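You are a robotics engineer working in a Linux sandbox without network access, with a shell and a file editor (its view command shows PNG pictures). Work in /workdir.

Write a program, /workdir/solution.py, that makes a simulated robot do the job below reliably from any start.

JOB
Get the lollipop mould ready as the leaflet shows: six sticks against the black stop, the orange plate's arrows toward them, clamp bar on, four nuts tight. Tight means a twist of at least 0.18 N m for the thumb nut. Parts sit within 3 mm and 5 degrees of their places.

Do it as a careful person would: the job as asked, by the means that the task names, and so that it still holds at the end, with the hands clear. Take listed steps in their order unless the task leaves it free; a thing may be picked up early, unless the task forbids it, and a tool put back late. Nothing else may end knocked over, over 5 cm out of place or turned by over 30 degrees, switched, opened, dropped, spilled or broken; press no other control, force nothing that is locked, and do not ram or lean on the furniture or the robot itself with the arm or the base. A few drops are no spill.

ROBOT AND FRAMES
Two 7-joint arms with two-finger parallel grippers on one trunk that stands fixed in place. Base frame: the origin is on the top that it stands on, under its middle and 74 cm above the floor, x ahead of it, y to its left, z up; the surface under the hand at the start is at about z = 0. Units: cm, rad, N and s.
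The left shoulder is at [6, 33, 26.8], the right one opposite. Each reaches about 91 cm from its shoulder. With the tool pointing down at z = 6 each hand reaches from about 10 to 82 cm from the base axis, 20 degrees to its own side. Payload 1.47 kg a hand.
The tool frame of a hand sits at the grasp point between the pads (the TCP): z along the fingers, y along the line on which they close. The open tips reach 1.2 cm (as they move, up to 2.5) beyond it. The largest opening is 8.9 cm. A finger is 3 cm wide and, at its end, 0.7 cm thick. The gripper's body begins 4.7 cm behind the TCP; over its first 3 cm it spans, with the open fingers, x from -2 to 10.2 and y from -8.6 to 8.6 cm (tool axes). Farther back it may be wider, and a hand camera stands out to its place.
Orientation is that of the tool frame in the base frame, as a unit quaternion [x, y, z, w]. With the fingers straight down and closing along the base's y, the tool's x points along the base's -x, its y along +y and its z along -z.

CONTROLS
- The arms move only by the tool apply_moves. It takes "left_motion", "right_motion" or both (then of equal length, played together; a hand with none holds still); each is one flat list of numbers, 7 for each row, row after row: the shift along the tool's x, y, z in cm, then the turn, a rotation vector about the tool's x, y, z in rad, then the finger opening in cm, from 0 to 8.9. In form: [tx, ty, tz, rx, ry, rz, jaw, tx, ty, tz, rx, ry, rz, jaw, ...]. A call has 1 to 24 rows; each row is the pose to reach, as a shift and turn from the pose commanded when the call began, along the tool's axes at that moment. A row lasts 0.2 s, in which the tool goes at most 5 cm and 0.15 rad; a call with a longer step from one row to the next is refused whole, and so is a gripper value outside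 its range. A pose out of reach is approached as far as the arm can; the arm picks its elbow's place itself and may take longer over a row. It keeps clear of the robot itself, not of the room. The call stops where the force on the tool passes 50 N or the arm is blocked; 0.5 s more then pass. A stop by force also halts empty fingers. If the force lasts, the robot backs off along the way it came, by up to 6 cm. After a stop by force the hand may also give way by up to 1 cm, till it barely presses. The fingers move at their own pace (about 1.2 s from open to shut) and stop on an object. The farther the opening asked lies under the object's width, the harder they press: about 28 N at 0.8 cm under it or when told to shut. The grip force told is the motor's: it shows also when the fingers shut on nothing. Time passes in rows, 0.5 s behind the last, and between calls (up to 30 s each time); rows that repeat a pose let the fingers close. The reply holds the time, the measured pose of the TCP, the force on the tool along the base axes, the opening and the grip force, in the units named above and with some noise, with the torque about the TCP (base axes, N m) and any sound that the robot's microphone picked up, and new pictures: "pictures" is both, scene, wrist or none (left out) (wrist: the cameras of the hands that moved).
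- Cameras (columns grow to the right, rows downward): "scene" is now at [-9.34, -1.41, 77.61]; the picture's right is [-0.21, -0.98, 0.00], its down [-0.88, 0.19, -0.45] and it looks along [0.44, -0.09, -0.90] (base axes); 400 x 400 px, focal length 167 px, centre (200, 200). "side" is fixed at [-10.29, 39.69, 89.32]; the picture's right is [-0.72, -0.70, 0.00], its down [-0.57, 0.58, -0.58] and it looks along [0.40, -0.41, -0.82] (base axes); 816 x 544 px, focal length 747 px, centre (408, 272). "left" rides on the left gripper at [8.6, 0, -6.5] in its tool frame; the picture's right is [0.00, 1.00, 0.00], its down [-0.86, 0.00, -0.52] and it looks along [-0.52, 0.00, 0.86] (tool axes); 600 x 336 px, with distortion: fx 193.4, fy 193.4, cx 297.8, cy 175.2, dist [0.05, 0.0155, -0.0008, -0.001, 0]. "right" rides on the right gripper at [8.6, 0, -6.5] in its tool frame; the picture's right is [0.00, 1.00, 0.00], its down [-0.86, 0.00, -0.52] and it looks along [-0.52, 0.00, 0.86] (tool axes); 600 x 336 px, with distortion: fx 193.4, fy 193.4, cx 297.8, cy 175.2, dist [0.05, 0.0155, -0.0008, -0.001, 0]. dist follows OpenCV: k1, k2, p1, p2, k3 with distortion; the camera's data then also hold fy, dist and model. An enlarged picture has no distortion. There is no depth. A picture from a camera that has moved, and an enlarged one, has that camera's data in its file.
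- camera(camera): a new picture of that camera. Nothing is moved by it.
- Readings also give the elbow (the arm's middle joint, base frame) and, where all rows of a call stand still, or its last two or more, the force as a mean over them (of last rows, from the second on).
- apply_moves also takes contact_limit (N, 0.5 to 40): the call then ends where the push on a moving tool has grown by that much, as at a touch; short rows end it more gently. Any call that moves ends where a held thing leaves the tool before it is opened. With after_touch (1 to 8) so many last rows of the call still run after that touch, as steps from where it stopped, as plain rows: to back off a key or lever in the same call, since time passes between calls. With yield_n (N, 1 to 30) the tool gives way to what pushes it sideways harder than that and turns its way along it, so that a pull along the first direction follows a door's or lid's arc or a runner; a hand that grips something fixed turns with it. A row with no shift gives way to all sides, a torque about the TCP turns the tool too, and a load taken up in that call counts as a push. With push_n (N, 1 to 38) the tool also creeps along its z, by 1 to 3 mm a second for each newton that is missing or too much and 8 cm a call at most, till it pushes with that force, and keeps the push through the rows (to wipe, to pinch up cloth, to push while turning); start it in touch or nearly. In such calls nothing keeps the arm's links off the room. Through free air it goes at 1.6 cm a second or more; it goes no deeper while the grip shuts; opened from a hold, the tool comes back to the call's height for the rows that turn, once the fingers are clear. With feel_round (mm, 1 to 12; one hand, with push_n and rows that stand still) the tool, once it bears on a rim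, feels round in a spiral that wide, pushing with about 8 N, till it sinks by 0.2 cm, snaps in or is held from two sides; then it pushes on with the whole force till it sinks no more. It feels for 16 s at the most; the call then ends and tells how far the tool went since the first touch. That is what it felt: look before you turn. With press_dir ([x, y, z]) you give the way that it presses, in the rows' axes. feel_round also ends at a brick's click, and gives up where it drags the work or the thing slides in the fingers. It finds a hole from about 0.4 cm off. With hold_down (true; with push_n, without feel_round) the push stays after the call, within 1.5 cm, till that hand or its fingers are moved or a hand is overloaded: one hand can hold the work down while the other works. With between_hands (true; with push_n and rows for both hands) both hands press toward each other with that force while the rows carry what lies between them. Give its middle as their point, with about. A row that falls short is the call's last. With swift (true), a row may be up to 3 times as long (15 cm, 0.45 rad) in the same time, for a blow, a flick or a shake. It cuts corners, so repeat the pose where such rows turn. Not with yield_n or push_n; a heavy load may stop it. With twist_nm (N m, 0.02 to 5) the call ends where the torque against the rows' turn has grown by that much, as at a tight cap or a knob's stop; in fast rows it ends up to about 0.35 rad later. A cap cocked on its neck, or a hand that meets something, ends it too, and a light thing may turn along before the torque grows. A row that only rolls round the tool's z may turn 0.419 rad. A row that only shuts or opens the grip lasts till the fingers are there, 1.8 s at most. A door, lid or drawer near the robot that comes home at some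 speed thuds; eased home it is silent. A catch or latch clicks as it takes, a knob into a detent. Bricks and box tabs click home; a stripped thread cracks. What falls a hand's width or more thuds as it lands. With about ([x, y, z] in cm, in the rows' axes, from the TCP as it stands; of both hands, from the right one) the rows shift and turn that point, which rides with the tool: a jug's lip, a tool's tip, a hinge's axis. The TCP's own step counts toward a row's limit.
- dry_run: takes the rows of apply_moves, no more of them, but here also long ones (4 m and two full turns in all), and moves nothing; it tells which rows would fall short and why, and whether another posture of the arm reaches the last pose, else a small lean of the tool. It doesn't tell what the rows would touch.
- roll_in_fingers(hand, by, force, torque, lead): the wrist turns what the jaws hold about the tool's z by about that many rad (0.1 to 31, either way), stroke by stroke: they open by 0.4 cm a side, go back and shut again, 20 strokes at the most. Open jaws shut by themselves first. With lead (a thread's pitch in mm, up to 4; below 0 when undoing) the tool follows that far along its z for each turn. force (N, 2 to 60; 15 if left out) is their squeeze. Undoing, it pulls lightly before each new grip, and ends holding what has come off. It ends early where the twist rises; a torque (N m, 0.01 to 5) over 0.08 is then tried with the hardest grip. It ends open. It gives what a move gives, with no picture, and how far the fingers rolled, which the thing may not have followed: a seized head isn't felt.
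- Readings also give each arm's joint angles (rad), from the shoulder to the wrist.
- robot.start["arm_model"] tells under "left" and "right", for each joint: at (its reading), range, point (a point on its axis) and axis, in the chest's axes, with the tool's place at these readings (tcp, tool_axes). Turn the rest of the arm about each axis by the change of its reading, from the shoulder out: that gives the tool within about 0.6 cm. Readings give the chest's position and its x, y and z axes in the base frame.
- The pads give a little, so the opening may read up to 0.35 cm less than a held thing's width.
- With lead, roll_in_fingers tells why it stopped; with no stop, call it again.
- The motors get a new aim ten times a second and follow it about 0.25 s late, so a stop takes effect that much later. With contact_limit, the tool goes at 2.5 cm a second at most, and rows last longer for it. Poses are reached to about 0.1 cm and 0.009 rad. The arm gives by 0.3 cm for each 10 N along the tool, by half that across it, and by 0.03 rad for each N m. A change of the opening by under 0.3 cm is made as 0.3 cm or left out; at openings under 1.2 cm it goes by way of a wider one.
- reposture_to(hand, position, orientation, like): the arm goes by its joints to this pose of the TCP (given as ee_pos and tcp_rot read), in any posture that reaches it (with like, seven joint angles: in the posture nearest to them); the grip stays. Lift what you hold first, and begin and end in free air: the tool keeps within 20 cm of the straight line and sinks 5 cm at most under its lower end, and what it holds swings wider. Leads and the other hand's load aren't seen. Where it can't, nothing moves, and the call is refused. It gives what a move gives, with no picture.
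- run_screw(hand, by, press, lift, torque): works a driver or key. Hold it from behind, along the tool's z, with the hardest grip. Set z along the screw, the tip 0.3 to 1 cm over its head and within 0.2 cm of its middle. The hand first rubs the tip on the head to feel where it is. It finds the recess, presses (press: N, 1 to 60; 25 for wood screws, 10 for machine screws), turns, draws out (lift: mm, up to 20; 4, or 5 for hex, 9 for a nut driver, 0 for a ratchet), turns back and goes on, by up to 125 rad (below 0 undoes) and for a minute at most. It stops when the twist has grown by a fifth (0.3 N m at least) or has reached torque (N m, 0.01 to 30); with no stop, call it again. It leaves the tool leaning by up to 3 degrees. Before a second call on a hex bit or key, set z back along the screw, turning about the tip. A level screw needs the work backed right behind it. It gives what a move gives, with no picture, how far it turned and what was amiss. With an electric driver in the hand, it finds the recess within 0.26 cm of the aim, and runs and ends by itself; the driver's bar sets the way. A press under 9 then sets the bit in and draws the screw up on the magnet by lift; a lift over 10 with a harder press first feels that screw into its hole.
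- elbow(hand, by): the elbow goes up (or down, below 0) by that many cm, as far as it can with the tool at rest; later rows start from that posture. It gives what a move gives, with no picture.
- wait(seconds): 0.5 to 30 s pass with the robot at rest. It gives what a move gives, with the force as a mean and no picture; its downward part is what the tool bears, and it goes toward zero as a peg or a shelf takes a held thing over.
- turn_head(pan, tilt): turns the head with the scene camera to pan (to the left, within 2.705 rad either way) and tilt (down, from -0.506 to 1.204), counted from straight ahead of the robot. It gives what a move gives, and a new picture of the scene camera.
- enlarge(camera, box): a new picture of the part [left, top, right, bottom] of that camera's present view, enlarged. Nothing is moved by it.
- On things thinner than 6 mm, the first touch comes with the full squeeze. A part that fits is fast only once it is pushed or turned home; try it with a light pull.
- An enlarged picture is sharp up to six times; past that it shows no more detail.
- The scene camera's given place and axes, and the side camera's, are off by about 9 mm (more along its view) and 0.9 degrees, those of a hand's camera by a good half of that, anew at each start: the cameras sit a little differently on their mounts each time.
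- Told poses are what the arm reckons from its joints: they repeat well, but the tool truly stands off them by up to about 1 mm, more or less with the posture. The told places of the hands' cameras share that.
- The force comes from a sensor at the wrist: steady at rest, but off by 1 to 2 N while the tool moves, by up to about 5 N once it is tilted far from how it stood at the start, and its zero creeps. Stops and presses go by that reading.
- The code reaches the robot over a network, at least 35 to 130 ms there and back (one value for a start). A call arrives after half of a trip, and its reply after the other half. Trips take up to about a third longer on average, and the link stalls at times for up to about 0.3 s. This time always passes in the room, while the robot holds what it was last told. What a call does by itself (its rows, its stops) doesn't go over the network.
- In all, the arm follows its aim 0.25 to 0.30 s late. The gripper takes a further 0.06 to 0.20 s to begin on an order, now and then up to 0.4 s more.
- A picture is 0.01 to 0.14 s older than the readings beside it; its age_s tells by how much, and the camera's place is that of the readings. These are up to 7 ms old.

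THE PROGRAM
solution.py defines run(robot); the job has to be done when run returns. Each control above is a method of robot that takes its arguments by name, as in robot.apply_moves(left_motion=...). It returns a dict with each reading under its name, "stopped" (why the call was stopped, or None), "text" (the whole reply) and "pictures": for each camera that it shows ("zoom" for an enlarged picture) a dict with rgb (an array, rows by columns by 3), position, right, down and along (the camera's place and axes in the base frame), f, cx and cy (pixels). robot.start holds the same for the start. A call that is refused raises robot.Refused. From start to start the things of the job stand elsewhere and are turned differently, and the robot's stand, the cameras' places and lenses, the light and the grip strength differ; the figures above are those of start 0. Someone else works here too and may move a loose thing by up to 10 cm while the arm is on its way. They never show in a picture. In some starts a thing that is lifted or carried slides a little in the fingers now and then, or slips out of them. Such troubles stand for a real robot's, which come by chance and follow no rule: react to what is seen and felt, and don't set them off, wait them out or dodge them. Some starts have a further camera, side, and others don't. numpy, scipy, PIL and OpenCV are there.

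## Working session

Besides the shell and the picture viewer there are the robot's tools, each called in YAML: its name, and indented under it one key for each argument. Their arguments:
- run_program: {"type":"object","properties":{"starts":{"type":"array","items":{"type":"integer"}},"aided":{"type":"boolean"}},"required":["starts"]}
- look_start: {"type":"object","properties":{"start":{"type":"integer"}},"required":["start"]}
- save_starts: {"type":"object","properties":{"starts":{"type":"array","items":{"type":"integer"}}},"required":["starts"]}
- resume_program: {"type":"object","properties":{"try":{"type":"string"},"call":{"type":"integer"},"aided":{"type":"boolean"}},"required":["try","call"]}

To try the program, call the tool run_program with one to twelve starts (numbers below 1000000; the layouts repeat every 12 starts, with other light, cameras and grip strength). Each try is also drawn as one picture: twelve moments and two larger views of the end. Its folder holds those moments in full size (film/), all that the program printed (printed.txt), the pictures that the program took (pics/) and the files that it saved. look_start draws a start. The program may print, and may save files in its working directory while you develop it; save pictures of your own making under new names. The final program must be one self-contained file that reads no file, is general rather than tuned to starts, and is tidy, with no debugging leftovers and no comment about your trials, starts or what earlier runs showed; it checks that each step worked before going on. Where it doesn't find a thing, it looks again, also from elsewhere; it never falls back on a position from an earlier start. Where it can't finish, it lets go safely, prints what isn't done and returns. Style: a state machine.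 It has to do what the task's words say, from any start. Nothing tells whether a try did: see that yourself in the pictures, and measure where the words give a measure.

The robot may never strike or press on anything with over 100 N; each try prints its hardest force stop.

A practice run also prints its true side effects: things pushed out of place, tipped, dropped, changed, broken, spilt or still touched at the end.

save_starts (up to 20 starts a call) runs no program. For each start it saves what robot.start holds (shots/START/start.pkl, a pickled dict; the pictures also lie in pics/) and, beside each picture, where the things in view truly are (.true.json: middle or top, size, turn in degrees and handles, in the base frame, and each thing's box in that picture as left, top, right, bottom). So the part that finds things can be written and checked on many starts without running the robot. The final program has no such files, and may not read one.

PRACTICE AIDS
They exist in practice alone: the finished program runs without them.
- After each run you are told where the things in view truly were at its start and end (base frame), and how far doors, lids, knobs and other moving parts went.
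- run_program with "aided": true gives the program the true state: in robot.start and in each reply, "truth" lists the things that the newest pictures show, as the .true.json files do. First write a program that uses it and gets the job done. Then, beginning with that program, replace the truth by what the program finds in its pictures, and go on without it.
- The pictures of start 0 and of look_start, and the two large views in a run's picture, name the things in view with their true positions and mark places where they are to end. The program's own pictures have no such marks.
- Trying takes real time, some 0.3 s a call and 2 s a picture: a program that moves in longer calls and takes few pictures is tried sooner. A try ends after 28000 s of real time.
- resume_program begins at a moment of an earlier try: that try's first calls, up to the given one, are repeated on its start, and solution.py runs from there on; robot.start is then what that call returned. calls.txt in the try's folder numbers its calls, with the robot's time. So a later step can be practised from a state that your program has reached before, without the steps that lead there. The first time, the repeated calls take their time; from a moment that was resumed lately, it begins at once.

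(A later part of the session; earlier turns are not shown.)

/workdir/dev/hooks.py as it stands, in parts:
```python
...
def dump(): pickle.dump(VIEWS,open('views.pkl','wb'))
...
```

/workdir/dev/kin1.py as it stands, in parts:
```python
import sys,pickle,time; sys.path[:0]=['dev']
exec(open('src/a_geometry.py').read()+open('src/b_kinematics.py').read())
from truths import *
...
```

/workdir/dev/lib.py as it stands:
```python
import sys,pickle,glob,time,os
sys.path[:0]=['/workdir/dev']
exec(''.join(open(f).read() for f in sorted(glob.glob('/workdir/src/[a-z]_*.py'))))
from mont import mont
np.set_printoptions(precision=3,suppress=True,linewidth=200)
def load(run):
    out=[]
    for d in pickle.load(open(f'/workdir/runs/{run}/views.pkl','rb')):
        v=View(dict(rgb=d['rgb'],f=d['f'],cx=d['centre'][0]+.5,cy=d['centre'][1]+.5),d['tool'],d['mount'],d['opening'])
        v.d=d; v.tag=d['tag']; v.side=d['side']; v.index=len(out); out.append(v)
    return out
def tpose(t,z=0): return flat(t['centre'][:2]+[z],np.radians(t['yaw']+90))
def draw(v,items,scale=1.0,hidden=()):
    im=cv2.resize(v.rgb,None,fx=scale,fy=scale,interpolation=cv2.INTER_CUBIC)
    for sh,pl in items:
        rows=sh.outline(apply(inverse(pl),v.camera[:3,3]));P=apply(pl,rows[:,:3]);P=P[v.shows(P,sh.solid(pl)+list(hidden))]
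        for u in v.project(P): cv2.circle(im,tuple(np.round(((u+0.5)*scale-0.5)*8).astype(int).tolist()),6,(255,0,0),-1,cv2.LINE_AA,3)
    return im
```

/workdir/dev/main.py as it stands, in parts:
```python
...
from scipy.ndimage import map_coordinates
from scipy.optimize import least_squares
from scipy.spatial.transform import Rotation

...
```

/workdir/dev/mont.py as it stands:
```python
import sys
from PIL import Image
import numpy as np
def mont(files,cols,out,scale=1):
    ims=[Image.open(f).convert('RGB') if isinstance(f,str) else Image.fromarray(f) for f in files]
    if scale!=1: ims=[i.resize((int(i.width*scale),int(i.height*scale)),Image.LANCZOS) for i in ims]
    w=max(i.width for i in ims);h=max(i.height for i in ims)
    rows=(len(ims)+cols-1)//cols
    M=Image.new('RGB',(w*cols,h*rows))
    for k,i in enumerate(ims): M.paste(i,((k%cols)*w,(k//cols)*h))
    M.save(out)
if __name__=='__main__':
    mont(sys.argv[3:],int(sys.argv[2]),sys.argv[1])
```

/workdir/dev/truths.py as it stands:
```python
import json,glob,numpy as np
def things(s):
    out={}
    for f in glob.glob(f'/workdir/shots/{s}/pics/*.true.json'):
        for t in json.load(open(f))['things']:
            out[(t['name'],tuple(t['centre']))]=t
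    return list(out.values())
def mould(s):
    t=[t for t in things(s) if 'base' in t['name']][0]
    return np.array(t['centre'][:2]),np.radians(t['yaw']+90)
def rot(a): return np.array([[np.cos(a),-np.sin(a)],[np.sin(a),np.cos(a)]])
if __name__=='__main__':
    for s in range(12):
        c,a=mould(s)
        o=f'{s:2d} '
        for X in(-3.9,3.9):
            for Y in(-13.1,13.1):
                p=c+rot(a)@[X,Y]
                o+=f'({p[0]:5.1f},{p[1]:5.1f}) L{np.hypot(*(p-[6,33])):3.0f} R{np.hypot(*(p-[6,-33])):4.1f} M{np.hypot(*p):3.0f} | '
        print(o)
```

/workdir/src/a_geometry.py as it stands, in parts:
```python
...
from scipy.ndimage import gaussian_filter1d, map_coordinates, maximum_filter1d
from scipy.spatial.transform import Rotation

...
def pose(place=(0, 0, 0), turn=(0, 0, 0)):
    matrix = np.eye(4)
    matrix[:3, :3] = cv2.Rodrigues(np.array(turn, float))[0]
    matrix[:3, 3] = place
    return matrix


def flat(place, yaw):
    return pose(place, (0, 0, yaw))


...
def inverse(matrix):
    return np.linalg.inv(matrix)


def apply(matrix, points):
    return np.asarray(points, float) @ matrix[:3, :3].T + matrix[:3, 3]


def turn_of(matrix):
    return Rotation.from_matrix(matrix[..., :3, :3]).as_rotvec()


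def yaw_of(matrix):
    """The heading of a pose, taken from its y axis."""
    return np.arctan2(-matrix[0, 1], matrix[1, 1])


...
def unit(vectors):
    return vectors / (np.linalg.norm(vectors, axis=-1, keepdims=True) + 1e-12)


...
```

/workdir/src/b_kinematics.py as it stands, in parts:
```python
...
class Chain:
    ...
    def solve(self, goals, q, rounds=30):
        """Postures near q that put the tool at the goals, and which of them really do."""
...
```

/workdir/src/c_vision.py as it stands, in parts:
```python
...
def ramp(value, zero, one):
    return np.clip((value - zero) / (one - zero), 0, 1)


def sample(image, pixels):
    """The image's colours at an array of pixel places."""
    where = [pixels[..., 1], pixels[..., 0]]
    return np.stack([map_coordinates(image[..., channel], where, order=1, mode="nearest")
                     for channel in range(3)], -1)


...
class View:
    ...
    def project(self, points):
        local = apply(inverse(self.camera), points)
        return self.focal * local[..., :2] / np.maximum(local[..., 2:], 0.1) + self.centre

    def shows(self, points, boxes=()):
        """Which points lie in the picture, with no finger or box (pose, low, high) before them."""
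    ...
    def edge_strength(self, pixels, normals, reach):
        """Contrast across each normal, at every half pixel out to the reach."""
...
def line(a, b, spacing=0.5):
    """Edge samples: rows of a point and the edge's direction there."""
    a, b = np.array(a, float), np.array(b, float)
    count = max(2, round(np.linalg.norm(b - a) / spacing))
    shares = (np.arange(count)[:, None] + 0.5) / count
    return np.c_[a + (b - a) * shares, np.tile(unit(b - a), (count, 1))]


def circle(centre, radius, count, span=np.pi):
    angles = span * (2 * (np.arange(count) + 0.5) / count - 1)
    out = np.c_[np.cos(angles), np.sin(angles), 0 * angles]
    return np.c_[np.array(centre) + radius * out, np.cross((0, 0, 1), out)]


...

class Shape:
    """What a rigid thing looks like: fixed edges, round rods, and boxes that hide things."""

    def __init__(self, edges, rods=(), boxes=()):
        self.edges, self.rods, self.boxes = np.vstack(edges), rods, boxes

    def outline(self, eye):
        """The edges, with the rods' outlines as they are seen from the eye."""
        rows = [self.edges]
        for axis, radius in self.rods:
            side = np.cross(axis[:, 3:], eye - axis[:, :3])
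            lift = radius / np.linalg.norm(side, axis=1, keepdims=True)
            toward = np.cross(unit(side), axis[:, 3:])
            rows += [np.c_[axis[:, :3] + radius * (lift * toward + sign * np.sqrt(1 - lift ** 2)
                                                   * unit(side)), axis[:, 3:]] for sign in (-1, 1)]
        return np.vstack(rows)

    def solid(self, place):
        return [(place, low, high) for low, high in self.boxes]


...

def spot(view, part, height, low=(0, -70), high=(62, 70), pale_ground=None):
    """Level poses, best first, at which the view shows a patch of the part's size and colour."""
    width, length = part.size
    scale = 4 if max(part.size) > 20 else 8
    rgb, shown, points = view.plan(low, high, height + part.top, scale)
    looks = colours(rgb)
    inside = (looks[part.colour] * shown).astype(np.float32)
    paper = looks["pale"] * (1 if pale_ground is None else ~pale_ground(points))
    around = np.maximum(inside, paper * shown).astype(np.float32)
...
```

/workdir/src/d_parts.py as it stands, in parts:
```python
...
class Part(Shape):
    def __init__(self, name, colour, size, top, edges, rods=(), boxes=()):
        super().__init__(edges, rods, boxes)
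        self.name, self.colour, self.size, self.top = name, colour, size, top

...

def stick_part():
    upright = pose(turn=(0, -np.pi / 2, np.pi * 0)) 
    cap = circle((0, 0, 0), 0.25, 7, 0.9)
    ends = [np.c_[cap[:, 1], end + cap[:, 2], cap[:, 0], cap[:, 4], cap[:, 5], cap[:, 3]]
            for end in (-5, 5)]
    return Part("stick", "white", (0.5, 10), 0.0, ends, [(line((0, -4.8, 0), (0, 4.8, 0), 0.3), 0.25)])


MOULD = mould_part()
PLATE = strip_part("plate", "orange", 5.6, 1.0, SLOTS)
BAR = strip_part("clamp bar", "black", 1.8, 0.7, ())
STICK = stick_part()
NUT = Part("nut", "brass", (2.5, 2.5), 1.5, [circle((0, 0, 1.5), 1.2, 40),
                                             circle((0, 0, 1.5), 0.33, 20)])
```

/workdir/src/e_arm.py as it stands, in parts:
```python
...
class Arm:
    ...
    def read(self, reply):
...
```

View /workdir/dev/m1.png

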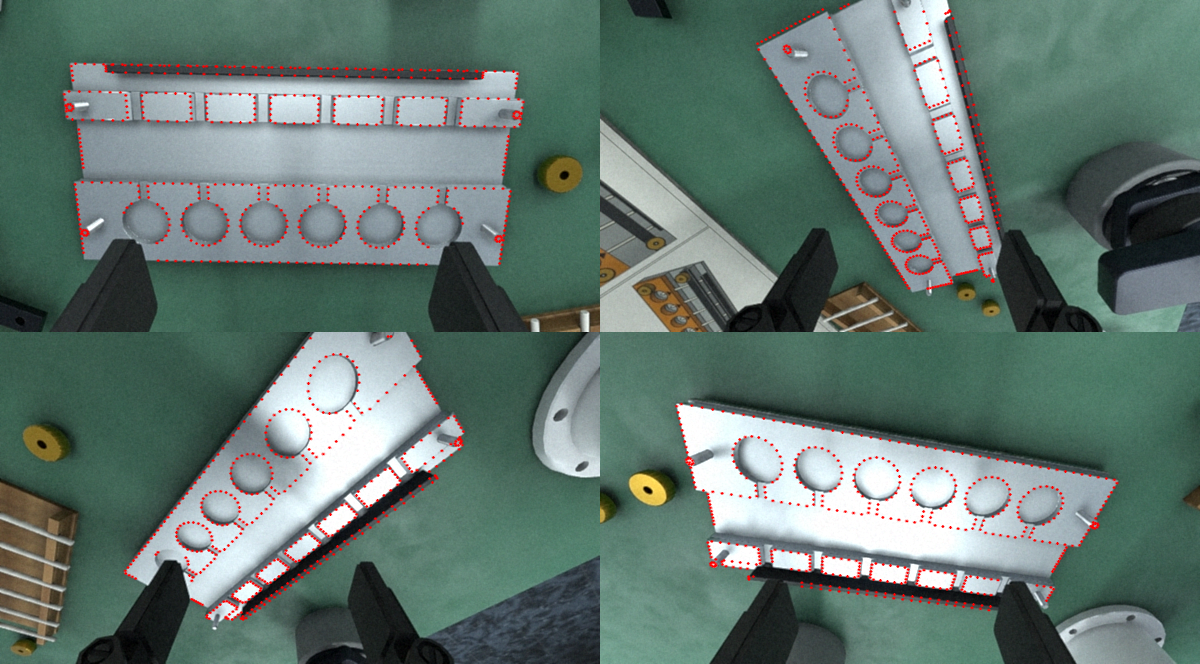

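```bash
cd /workdir && python3 - <<'EOF'
import re
s=open('src/c_vision.py').read()
i=s.index('class Shape:')
s=s[:i]+'''def moved(rows, by):
    return np.c_[apply(by, rows[:, :3]), rows[:, 3:] @ by[:3, :3].T]


class Shape:
    """What a rigid thing looks like: fixed edges, round rods, and boxes that hide things."""

    def __init__(self, edges, rods=(), boxes=()):
        self.edges, self.rods, self.boxes = np.vstack(edges), list(rods), list(boxes)

    def joined(self, other, place):
        return Shape([self.edges, moved(other.edges, place)],
                     self.rods + [(moved(axis, place), radius) for axis, radius in other.rods],
                     self.boxes + other.solid(place))

    def outline(self, eye):
        """The edges, with the rods' outlines as they are seen from the eye."""
        rows = [self.edges]
        for axis, radius in self.rods:
            side = np.cross(axis[:, 3:], eye - axis[:, :3])
            lift = np.minimum(radius / np.linalg.norm(side, axis=1, keepdims=True), 1)
            toward = lift * np.cross(unit(side), axis[:, 3:])
            aside = np.sqrt(1 - lift ** 2) * unit(side)
            rows += [np.c_[axis[:, :3] + radius * (toward + sign * aside), axis[:, 3:]]
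                     for sign in (-1, 1)]
        return np.vstack(rows)

    def solid(self, place):
        return [(place @ frame, low, high) for frame, low, high in self.boxes]


class Fit:
    """Moves a shape, within a spread of its guessed pose, onto the edges in some views.

    The spread is the doubt in x, y, z and in the turns about them, in the shape's own axes.
    The support is the share of the visible outline that ends up on an edge.
    """

    def __init__(self, shape, guess, spread, views, hidden_by=()):
        self.shape, self.views, self.hidden_by = shape, views, list(hidden_by)
        self.guess, self.spread = guess, np.array(spread) + 1e-6
        self.change, self.support = np.zeros(6), 0.0
        for share in (1, 0.5, 0.25):
            self.search(share)
        for reach in (4, 3, 2, 2):
            self.polish(reach)

    @property
    def place(self):
        return self.guess @ pose(self.change[:3], self.change[3:])

    def samples(self, view):
        """The visible outline: its points, their normals in the picture, and how they shift."""
        place = self.place
        relative = inverse(view.camera) @ place
        rows = self.shape.outline(inverse(relative)[:3, 3])
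        rows = rows[view.shows(apply(place, rows[:, :3]), self.shape.solid(place) + self.hidden_by)]
        points, directions = np.split(moved(rows, relative), 2, 1)
        plane = np.cross(points, directions)
        plane /= np.linalg.norm(plane[:, :2], axis=1, keepdims=True)
        slope = view.focal * plane / points[:, 2:] @ relative[:3, :3]
        return (apply(place, rows[:, :3]), plane[:, :2], np.c_[slope, np.cross(rows[:, :3], slope)])

    def probe(self, reach=None, share=1):
        """The contrast across every sample, out to the reach or as far as the spread may take it."""
        found = [self.samples(view) for view in self.views]
        shifts = np.vstack([entry[2] for entry in found])
        if reach is None:
            sway = np.linalg.norm(shifts * self.spread * share, axis=1)
            reach = int(np.clip(1.3 * np.percentile(np.r_[sway, 0], 90), 2, 80))
        strength = np.vstack([view.edge_strength(view.project(points), normals, reach)
                              for view, (points, normals, _) in zip(self.views, found)])
        return strength, shifts, reach

    def search(self, share):
        """Tries many changes at once and keeps the one that puts most samples on edges."""
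        strength, shifts, reach = self.probe(share=share)
        if reach <= 2 or len(strength) < 10:
            return
        merit = maximum_filter1d(strength / (strength + 0.04), 1 + 2 * (reach // 5), axis=1)
        merit = gaussian_filter1d(merit, 1 + reach / 6, axis=1)
        tries = np.random.default_rng(0).uniform(-1, 1, (3000, 6)) * self.spread * share
        tries[0] = 0
        columns = np.clip(np.rint(2 * (tries @ shifts.T + reach)), 0, 4 * reach).astype(int)
        self.change += tries[np.argmax(merit[np.arange(len(merit)), columns].mean(1))]

    def polish(self, reach):
        """Robust least squares on the nearest clear edge of each sample."""
        strength, shifts, _ = self.probe(reach)
        self.support = 0.0
        if len(strength) < 10:
            return
        steps = np.linspace(-reach, reach, strength.shape[1])
        best = 1 + np.argmax((strength * np.exp(-0.5 * (steps / reach) ** 2))[:, 1:-1], 1)
        before, peak, after = (strength[np.arange(len(best)), best + k] for k in (-1, 0, 1))
        bend = np.minimum(before - 2 * peak + after, -1e-9)
        offsets = steps[best] + 0.5 * np.clip(0.5 * (before - after) / bend, -1, 1)
        clear = ramp(peak, 0.01, 0.025) * (np.abs(offsets) < reach - 0.1)
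        step = np.zeros(6)
        for _ in range(6):
            weights = clear / (1 + ((offsets - shifts @ step) / (reach / 4)) ** 2)
            normal = shifts.T @ (weights[:, None] * shifts) + np.diag(self.spread ** -2)
            step = np.linalg.solve(normal, shifts.T @ (weights * offsets)
                                   - self.change * self.spread ** -2)
        self.change += step
        self.support = np.mean(clear * ramp(np.abs(offsets - shifts @ step), 1.5, 0.7))


def true_mount(fits, told):
    """The camera's pose on the hand and the mould's pose that agree with all single-view fits."""
    sights = []
    for fit in fits:
        view = fit.views[0]
        points = fit.samples(view)[0][::4]
        sights.append((view.tool, apply(inverse(fit.place), points),
                       unit(apply(inverse(view.camera), points))))
    level = flat((*fits[0].place[:2, 3], 0), yaw_of(fits[0].place))
    spread = np.array([0.6, 0.6, 1, 0.01, 0.01, 0.01, 9, 9, 0.05, 0.002, 0.002, 1])

    def poses(x):
        return told @ pose(x[:3], x[3:6]), level @ pose(x[6:9], x[9:])

    def misfit(x):
        mount, place = poses(x)
        errors = [unit(apply(inverse(tool @ mount) @ place, points)) - rays
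                  for tool, points, rays in sights]
        return np.r_[np.vstack(errors).ravel() / 0.005, x / spread]

    result = least_squares(misfit, np.zeros(12), x_scale=spread)
    return (*poses(result.x), 0.005 * np.sqrt(np.mean(result.fun[:-12] ** 2)))


'''+s[s.index('def spot('):]
open('src/c_vision.py','w').write(s)
s=open('src/a_geometry.py').read()
s=s.replace('from scipy.spatial','from scipy.optimize import least_squares\nfrom scipy.spatial')
open('src/a_geometry.py','w').write(s)
s=open('src/d_parts.py').read()
s=s.replace("super().__init__(edges, rods, boxes)","super().__init__(edges, rods, [(pose(), low, high) for low, high in boxes])")
open('src/d_parts.py','w').write(s)
EOF
cd dev && cat > v2.py <<'EOF'
from lib import *
from truths import things
ims=[];MT={}
for s in range(12,24):
    V=load(f'009_start{s}'); T=things(s%12); t=[t for t in T if 'mould base' in t['name']][0]
    M=tpose(t)@pose((-0.17,0,0))
    for side in('left','right'):
        C=[v for v in V if v.tag=='calib' and v.side==side]+[v for v in V if v.tag=='survey' and v.side==side][1:]
        rng=np.random.default_rng(s)
        t0=time.time()
        g=M@pose((*rng.uniform(-.7,.7,2),0),(0,0,rng.uniform(-.04,.04)))
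        F=[Fit(MOULD,g,(1.6,1.6,1.2,0.015,0.015,0.06),[v]) for v in C]
        F=[Fit(MOULD,f.place,(.2,.2,.2,0.02,0.02,0.01),f.views) for f in F]
        m,p,e=true_mount([f for f in F if f.support>0.5],C[0].d['told'])
        d=inverse(M)@p; dm=inverse(C[0].d['told'])@m;MT[s,side]=m
        print(s,side[0],np.round([f.support for f in F],2),f'e{e*1e3:.1f}',d[:3,3].round(2),(turn_of(d)*1e3).round(),'mount',dm[:3,3].round(2),(turn_of(dm)*1e3).round(),f'{time.time()-t0:.1f}s')
pickle.dump(MT,open('mounts.pkl','wb'))
EOF
python3 v2.py
```

```text
12 l [0.88 0.87 0.87 0.83 0.83] e1.7 [-0.02  0.02  0.19] [-2.  1.  0.] mount [ 0.11  0.47 -1.12] [  7.   9. -12.] 0.7s
12 r [0.86 0.92 0.83 0.79 0.73] e0.5 [ 0.02  0.   -0.02] [ -2.   0. -10.] mount [ 0.37 -0.18  1.03] [-5. -6.  8.] 0.6s
13 l [0.92 0.94 0.9  0.9  0.87] e0.4 [-0.02  0.08  0.01] [ 0. -1. -2.] mount [-0.17  0.19  0.76] [ -3.   2. -10.] 0.6s
13 r [0.87 0.88 0.89 0.86 0.81] e0.4 [-0.03  0.05 -0.08] [ 1. -1. -0.] mount [-0.38 -0.25  0.44] [-0. -5. -5.] 0.7s
14 l [0.87 0.86 0.91 0.87 0.89] e0.3 [ 0.03  0.05 -0.05] [ 1.  1. 12.] mount [ 0.31  0.05 -0.86] [-1. 10. -4.] 0.6s
14 r [0.86 0.91 0.86 0.84 0.73] e0.5 [-0.02 -0.01  0.02] [1. 0. 7.] mount [0.21 0.28 0.33] [-2.  3. -1.] 0.7s
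15 l [0.89 0.88 0.85 0.81] e0.5 [-0.08 -0.08  0.05] [-2.  0. -8.] mount [0.01 0.08 0.12] [  9. -13.  14.] 0.5s
15 r [0.84 0.88 0.84 0.78 0.65] e0.9 [ 0.01 -0.07  0.  ] [-1. -1.  5.] mount [-0.05  0.19 -0.36] [  6.   2. -21.] 0.7s
16 l [0.9  0.91 0.91 0.86 0.88] e0.3 [-0.05 -0.01  0.01] [-0.  0. -1.] mount [ 0.29  0.35 -0.35] [ -2.   2. -10.] 0.7s
16 r [0.89 0.91 0.93 0.86 0.86] e0.2 [ 0.05 -0.04  0.  ] [-0. -0. -7.] mount [-0.05 -0.7  -1.26] [ 3. -1.  3.] 0.6s
17 l [0.87 0.94 0.91 0.89 0.8 ] e0.3 [-0.04 -0.09 -0.02] [-2.  1. -7.] mount [0.44 0.14 0.52] [ 2. -3. -0.] 0.6s
17 r [0.9  0.93 0.91 0.88 0.81] e0.4 [-0.   -0.04 -0.  ] [ 0.  1. -7.] mount [-0.07 -0.07  0.62] [-4.  6. -7.] 0.6s
18 l [0.92 0.92 0.93 0.86 0.91] e0.4 [-0.08  0.1  -0.1 ] [0. 0. 4.] mount [ 0.19  0.59 -0.75] [-4.  2. -2.] 0.7s
18 r [0.86 0.92 0.85 0.8  0.84] e0.5 [-0.04  0.02  0.05] [ 1. -1.  6.] mount [ 0.12  0.62 -0.6 ] [-5.  5. -6.] 0.6s
19 l [0.94 0.9  0.91 0.88 0.89] e0.7 [ 0.   -0.15 -0.14] [-4. -2.  3.] mount [ 0.06 -0.64 -1.01] [11.  1.  2.] 0.7s
19 r [0.89 0.92 0.88 0.85 0.86] e0.5 [-0.   -0.05 -0.04] [ 1.  0. 15.] mount [-0.49  0.46 -0.25] [ 4. -6. -4.] 0.7s
20 l [0.92 0.92 0.87 0.86 0.89] e0.4 [-0.05 -0.09 -0.02] [-3. -1. -5.] mount [0.36 1.07 1.32] [ 1. -4. -0.] 0.7s
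20 r [0.87 0.93 0.91 0.88 0.9 ] e0.6 [-0.05 -0.01  0.  ] [ 0.  0. -3.] mount [ 0.35  0.05 -0.2 ] [12.  0.  2.] 0.7s
21 l [0.88 0.93 0.88 0.86 0.87] e0.5 [-0.02  0.04 -0.02] [-0. -0. -5.] mount [0.38 0.52 0.43] [ 10.   9. -13.] 0.6s
21 r [0.84 0.92 0.84 0.79 0.76] e0.5 [ 0.04  0.08 -0.06] [ 3. -0.  8.] mount [ 0.31 -0.21  0.44] [ -3.   8. -13.] 0.7s
22 l [0.88 0.95 0.88 0.89 0.82] e0.3 [-0.02  0.03  0.01] [-1.  1.  7.] mount [-0.23 -0.5   0.88] [-12.  -1.  -1.] 0.7s
22 r [0.88 0.9  0.87 0.82 0.88] e0.5 [-0.01  0.03 -0.1 ] [-1.  0.  5.] mount [0.11 0.44 0.49] [ 6.  0. 11.] 0.7s
23 l [0.92 0.95 0.9  0.87 0.9 ] e0.5 [-0.14  0.03  0.04] [ 1.  1. 10.] mount [ 0.04 -0.12  0.64] [14.  2. -3.] 0.7s
23 r [0.89 0.93 0.88 0.85 0.84] e0.4 [-0.06 -0.01  0.02] [0. 1. 5.] mount [ 0.52 -0.58 -0.23] [ 2. -6. -1.] 0.7s
```

```bash
cd /workdir/dev && cat > v3.py <<'EOF'
from lib import *
from truths import things
MT=pickle.load(open('mounts.pkl','rb'))
ims=[]
for s in range(12,24):
    V=load(f'009_start{s}'); T=things(s%12)
    o=f'{s} '
    for v in V: v.mount=MT[s,v.side]
    for tag,name,part,h,sp in(('stick','lollipop stick',STICK,1.9,(.8,.8,.3,0,0,.08)),('nut','thumb nut',NUT,0,(.8,.8,.5,0,0,0)),('top plate far','top plate',PLATE,1.4,(1,1,.4,.003,.003,.05)),('top plate','top plate',PLATE,1.4,(1,1,.4,.003,.003,.05)),('clamp bar far','clamp bar',BAR,1.4,(1,1,.4,.003,.003,.05)),('clamp bar','clamp bar',BAR,1.4,(1,1,.4,.003,.003,.05))):
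        for v in [v for v in V if v.tag==tag][:1]:
            tt=[t for t in T if name in t['name']]
            t=min(tt,key=lambda t:np.hypot(*(v.tool[:2,3]-t['centre'][:2])))
            P=tpose(t,h) if part is not NUT else flat(t['centre'][:2]+[0],0)
            f=Fit(part,P@pose((.3,-.3,0),(0,0,.01*(part is not NUT))),sp,[v]); d=inverse(P)@f.place
            o+=f'|{f.support:.2f} '+' '.join(f'{x*10:4.1f}' for x in d[:3,3])
            if s==13: ims.append(draw(v,[(part,f.place)]))
    print(o)
mont(ims,2,'m1.png')
EOF
python3 v3.py; python3 - <<'EOF'
import sys; sys.path[:0]=['/workdir/dev']
from truths import *
for s in range(12):
    T=things(s); nuts=[np.array(t['centre'][:2]) for t in T if 'nut' in t['name']]
    o=[]
    for n in nuts:
        best=99
        for t in T:
            if 'nut' in t['name']:
                d=np.hypot(*(n-t['centre'][:2]))-1.3
                if d<0: continue
            elif 'base' in t['name'] or 'rest' in t['name']:
                l=np.abs(rot(-np.radians(t['yaw']))@(n-t['centre'][:2]))-np.array(t['size'][:2])/2
                d=np.hypot(*np.maximum(l,0))
            else: continue
            best=min(best,d)
        o.append(round(best,1))
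    print(s,o,[ (t['name'],t['size'],t['yaw']) for t in T if 'rest' in t['name'] or 'leaflet' in t['name']], [t['centre'][:2] for t in T if 'leaflet' in t['name']])
EOF
```

```text
12 |0.48 15.7 -10.7  1.6|0.97 -0.3 -0.2  1.8|0.79 -0.3 -0.4 -0.1|0.84 -0.3 -0.4  0.2|0.70 -0.5 -0.8 -1.7|0.70  0.0 -5.1 -2.5
13 |0.27  9.1 -12.2  4.1|0.95 -0.2  0.0  0.4|0.90  0.0  0.4 -0.6|0.95  0.4  0.0 -0.5|0.68  0.2  0.3 -1.3|0.87  0.7  1.0 -1.8
14 |0.45 15.5 -10.9 -0.0|1.00 -0.3  0.5 -0.3|0.81  0.2 -0.5  0.2|0.80  0.6 -0.6  0.7|0.78  0.5  0.3 -0.9|0.84  0.4  0.3 -1.1
15 |0.34 13.6 -12.2  2.4|1.00 -0.1 -0.2  0.2|0.81 -0.3  0.5  0.3|0.85 -0.2  0.4  0.7|0.71  0.5  0.3 -0.8|0.79  0.3  5.2 -2.1
16 |0.42 16.2 -11.1 -0.8|1.00 -0.4  0.4  0.2|0.93 -0.0 -0.8  0.1|0.98  0.2 -0.3  0.2|0.78 -0.5 -1.0 -0.5|0.90 -0.4  1.8 -1.7
17 |0.43 14.7 -12.3  1.3|0.96  0.4 -0.6 -0.0|0.93 -0.3 -0.7 -0.1|0.99 -0.3 -0.4 -0.1|0.75 -1.0 -0.6 -0.8|0.98 -0.6 -0.0 -1.4
18 |0.40 15.3 -12.9  3.2|0.95 -0.2  1.1 -0.6|0.80  0.3  0.4  0.7|0.80 -0.1 -0.8  0.6|0.75 -0.8  0.9 -0.4|0.79 -0.4 -0.2  0.9
19 |0.46 12.0 -13.9  3.0|0.96  0.6 -0.3 -1.1|0.91  0.1 -0.5 -0.3|0.95 -0.2 -0.2 -0.4|0.75  0.3 -0.2 -1.1|0.93  0.6  0.7 -1.8
20 |0.27 12.4 -11.3 -2.6|0.98  0.2 -0.3 -0.2|0.89 -0.3  0.0  0.4|0.97 -0.3  0.2  0.3|0.68  0.2 -0.1 -0.5|0.87  0.8  4.2 -0.6
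21 |0.32 16.7 -12.3  1.8|1.00 -0.2  0.5 -0.0|0.80 -0.1  0.7 -0.6|0.83  0.3 -0.5 -0.2|0.70  0.3  0.2 -1.0|0.84  0.8  1.6 -3.8
22 |0.25 12.8 -11.9  0.8|1.00  0.0  0.9  1.0|0.84  0.2 -0.9 -0.8|0.84  0.3 -0.7 -0.8|0.74  0.0 -0.0 -1.9|0.80  0.6 -3.0 -1.7
23 |0.43 14.3 -12.2 -0.2|1.00 -0.1  0.7  0.7|0.89  0.3  0.5  0.3|0.96 -0.1  0.7  0.4|0.71 -0.2 -0.5 -0.3|0.88 -0.1  3.7 -2.4
0 [np.float64(4.7), np.float64(4.3), np.float64(3.8), np.float64(6.2)] [('mould leaflet', [42.0, 19.3, 26.5], -90.0), ('stick rest', [22.0, 8.0, 2.1], -80.0)] [[52.0, -7.2]]
1 [np.float64(9.6), np.float64(6.3), np.float64(6.3), np.float64(6.3)] [('mould leaflet', [42.0, 19.3, 26.5], -85.0)] [[60.7, -4.7]]
2 [np.float64(6.5), np.float64(7.1), np.float64(5.0), np.float64(7.3)] [('mould leaflet', [42.0, 19.3, 26.5], -95.0), ('stick rest', [22.0, 8.0, 2.1], -66.0)] [[60.3, -3.2]]
3 [np.float64(17.5), np.float64(7.8), np.float64(5.6), np.float64(5.6)] [('mould leaflet', [42.0, 19.3, 26.5], -90.0)] [[50.2, -9.6]]
4 [np.float64(9.6), np.float64(4.3), np.float64(4.3), np.float64(9.9)] [('stick rest', [22.0, 8.0, 2.1], -79.0), ('mould leaflet', [42.0, 19.3, 26.5], -88.0)] [[55.5, -14.9]]
5 [np.float64(4.5), np.float64(4.7), np.float64(4.7), np.float64(6.1)] [('mould leaflet', [42.0, 19.3, 26.5], -87.0), ('stick rest', [22.0, 8.0, 2.1], -95.0)] [[51.9, -6.1]]
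6 [np.float64(5.6), np.float64(4.4), np.float64(4.4), np.float64(4.3)] [('mould leaflet', [42.0, 19.3, 26.5], -74.0), ('stick rest', [22.0, 8.0, 2.1], -90.0)] [[55.1, -9.4]]
7 [np.float64(7.3), np.float64(7.3), np.float64(4.0), np.float64(4.0)] [('mould leaflet', [42.0, 19.3, 26.5], -93.0), ('stick rest', [22.0, 8.0, 2.1], -82.0)] [[61.9, -10.2]]
8 [np.float64(8.3), np.float64(7.8), np.float64(9.7), np.float64(5.5)] [('mould leaflet', [42.0, 19.3, 26.5], -92.0), ('stick rest', [22.0, 8.0, 2.1], -85.0)] [[52.1, -2.5]]
9 [np.float64(9.9), np.float64(6.0), np.float64(6.0), np.float64(4.0)] [('mould leaflet', [42.0, 19.3, 26.5], -96.0), ('stick rest', [22.0, 8.0, 2.1], -62.0)] [[65.5, -8.5]]
10 [np.float64(5.0), np.float64(5.7), np.float64(5.0), np.float64(3.7)] [('mould leaflet', [42.0, 19.3, 26.5], -92.0), ('stick rest', [22.0, 8.0, 2.1], -94.0)] [[52.8, 18.1]]
11 [np.float64(16.6), np.float64(5.8), np.float64(7.6), np.float64(5.6)] [('mould leaflet', [42.0, 19.3, 26.5], -89.0), ('stick rest', [22.0, 8.0, 2.1], -78.0)] [[63.9, -6.9]]
```

View /workdir/dev/m1.png

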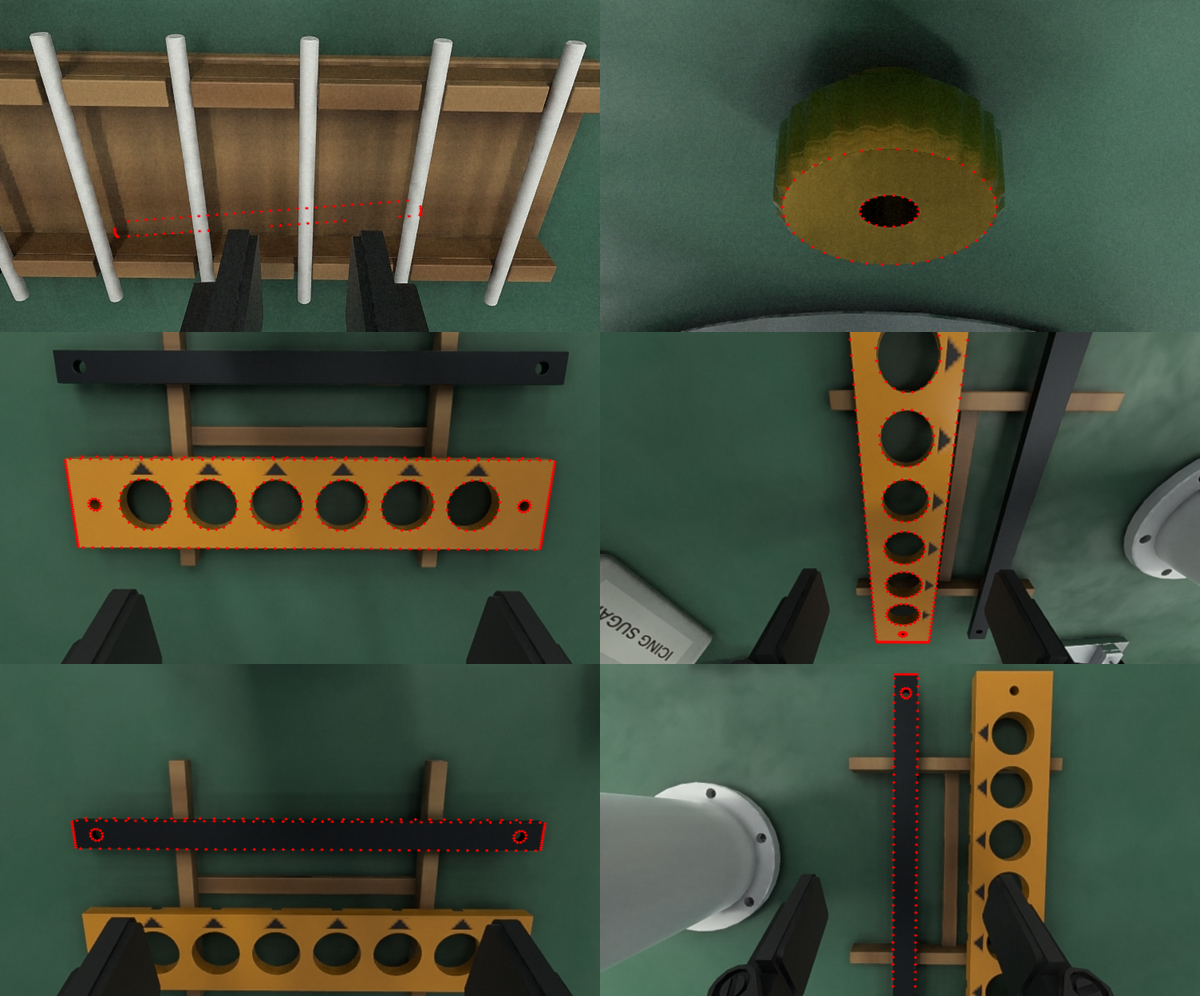

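```bash
cd /workdir && python3 - <<'EOF'
s=open('src/d_parts.py').read()
i=s.index('def stick_part'); j=s.index('MOULD = ')
s=s[:i]+'''def stick_part():
    ends = [moved(circle((0, 0, 0), 0.22, 9, 1.0), pose((0, end, 0), (np.pi / 2, 0, 0))
                  @ flat((0, 0, 0), np.pi / 2)) for end in (-5, 5)]
    return Part("stick", "white", (0.5, 10), 0.0, ends, [(line((0, -4.8, 0), (0, 4.8, 0), 0.3), 0.25)])


'''+s[j:]
open('src/d_parts.py','w').write(s)
EOF
cd dev && cat > v3.py <<'EOF'
from lib import *
from truths import things
MT=pickle.load(open('mounts.pkl','rb'))
ims=[]
D={s:load(f'009_start{s}') for s in range(12,24)}
for gam in(0.5,1,1.5,2.2):
  R={}
  for s in range(12,24):
    V=D[s]; T=things(s%12)
    for v in V:
        v.mount=MT[s,v.side]; v.tone=cv2.GaussianBlur((v.rgb.astype(np.float32)/255)**gam,(0,0),0.8)*(1 if gam<1.2 else 3 if gam<2 else 8)
    for tag,name,part,h,sp in(('stick','lollipop stick',STICK,1.9,(.8,.8,.3,0,0,.08)),('nut','thumb nut',NUT,0,(.8,.8,.5,0,0,0)),('top plate far','top plate',PLATE,1.4,(1,1,.4,.003,.003,.05)),('top plate','top plate',PLATE,1.4,(1,1,.4,.003,.003,.05)),('clamp bar far','clamp bar',BAR,1.4,(1,1,.4,.003,.003,.05)),('clamp bar','clamp bar',BAR,1.4,(1,1,.4,.003,.003,.05))):
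        for v in [v for v in V if v.tag==tag][:1]:
            tt=[t for t in T if name in t['name']]
            t=min(tt,key=lambda t:np.hypot(*(v.tool[:2,3]-t['centre'][:2])))
            P=tpose(t,h) if part is not NUT else flat(t['centre'][:2]+[0],0)
            if part is STICK: P=P@flat((0,0,0),np.pi/2)
            f=Fit(part,P@pose((.3,-.3,0),(0,0,.01*(part is not NUT))),sp,[v]); d=inverse(P)@f.place
            R.setdefault(tag,[]).append([f.support,*d[:3,3]*10])
            if gam==1 and part is STICK and s<14: ims.append(draw(v,[(part,f.place)],2)[:,450:800])
  print('gamma',gam)
  for k,r in R.items(): print('  ',k.ljust(14),np.mean(r,0).round(2),np.std(r,0).round(2))
mont(ims,2,'m1.png')
EOF
python3 v3.py
```

```text
gamma 0.5
   stick          [0.99 0.15 0.99 1.36] [0.01 0.59 0.96 0.84]
   nut            [ 0.98 -0.04  0.21  0.17] [0.02 0.29 0.53 0.72]
   top plate far  [ 0.86 -0.02 -0.11 -0.04] [0.05 0.24 0.56 0.45]
   top plate      [ 0.9   0.02 -0.22  0.09] [0.07 0.32 0.44 0.49]
   clamp bar far  [ 0.73 -0.07 -0.09 -0.93] [0.03 0.48 0.52 0.48]
   clamp bar      [ 0.85  0.23  0.85 -1.67] [0.07 0.47 2.77 1.09]
gamma 1
   stick          [0.99 0.15 0.56 0.92] [0.02 0.6  1.14 1.05]
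   nut            [ 0.98 -0.05  0.21  0.14] [0.02 0.3  0.52 0.73]
   top plate far  [ 0.92 -0.03 -0.11 -0.16] [0.03 0.25 0.52 0.45]
   top plate      [ 0.97  0.02 -0.09 -0.19] [0.02 0.31 0.45 0.49]
   clamp bar far  [ 0.67 -0.08 -0.08 -0.85] [0.06 0.48 0.52 0.47]
   clamp bar      [ 0.76  0.2   0.84 -1.45] [0.09 0.49 2.58 0.78]
gamma 1.5
   stick          [ 0.99  0.14 -0.26  0.15] [0.01 0.6  1.23 0.98]
   nut            [ 0.99 -0.06  0.21  0.1 ] [0.02 0.32 0.53 0.73]
   top plate far  [ 0.93 -0.05 -0.09 -0.27] [0.02 0.24 0.49 0.45]
   top plate      [ 1.    0.    0.01 -0.39] [0.   0.31 0.49 0.49]
   clamp bar far  [ 0.7  -0.09 -0.09 -0.74] [0.06 0.48 0.52 0.47]
   clamp bar      [ 0.83  0.19  0.67 -1.01] [0.08 0.5  2.56 0.9 ]
gamma 2.2
   stick          [ 0.99  0.14  0.06 -0.16] [0.01 0.61 0.72 1.35]
   nut            [ 0.99 -0.09  0.24 -0.  ] [0.01 0.36 0.53 0.74]
   top plate far  [ 0.92 -0.07 -0.08 -0.4 ] [0.01 0.24 0.48 0.46]
   top plate      [ 1.   -0.01  0.06 -0.55] [0.   0.3  0.51 0.5 ]
   clamp bar far  [ 0.66 -0.1  -0.09 -0.63] [0.08 0.48 0.51 0.47]
   clamp bar      [ 0.77  0.17 -0.73 -0.39] [0.09 0.52 2.79 0.71]
```

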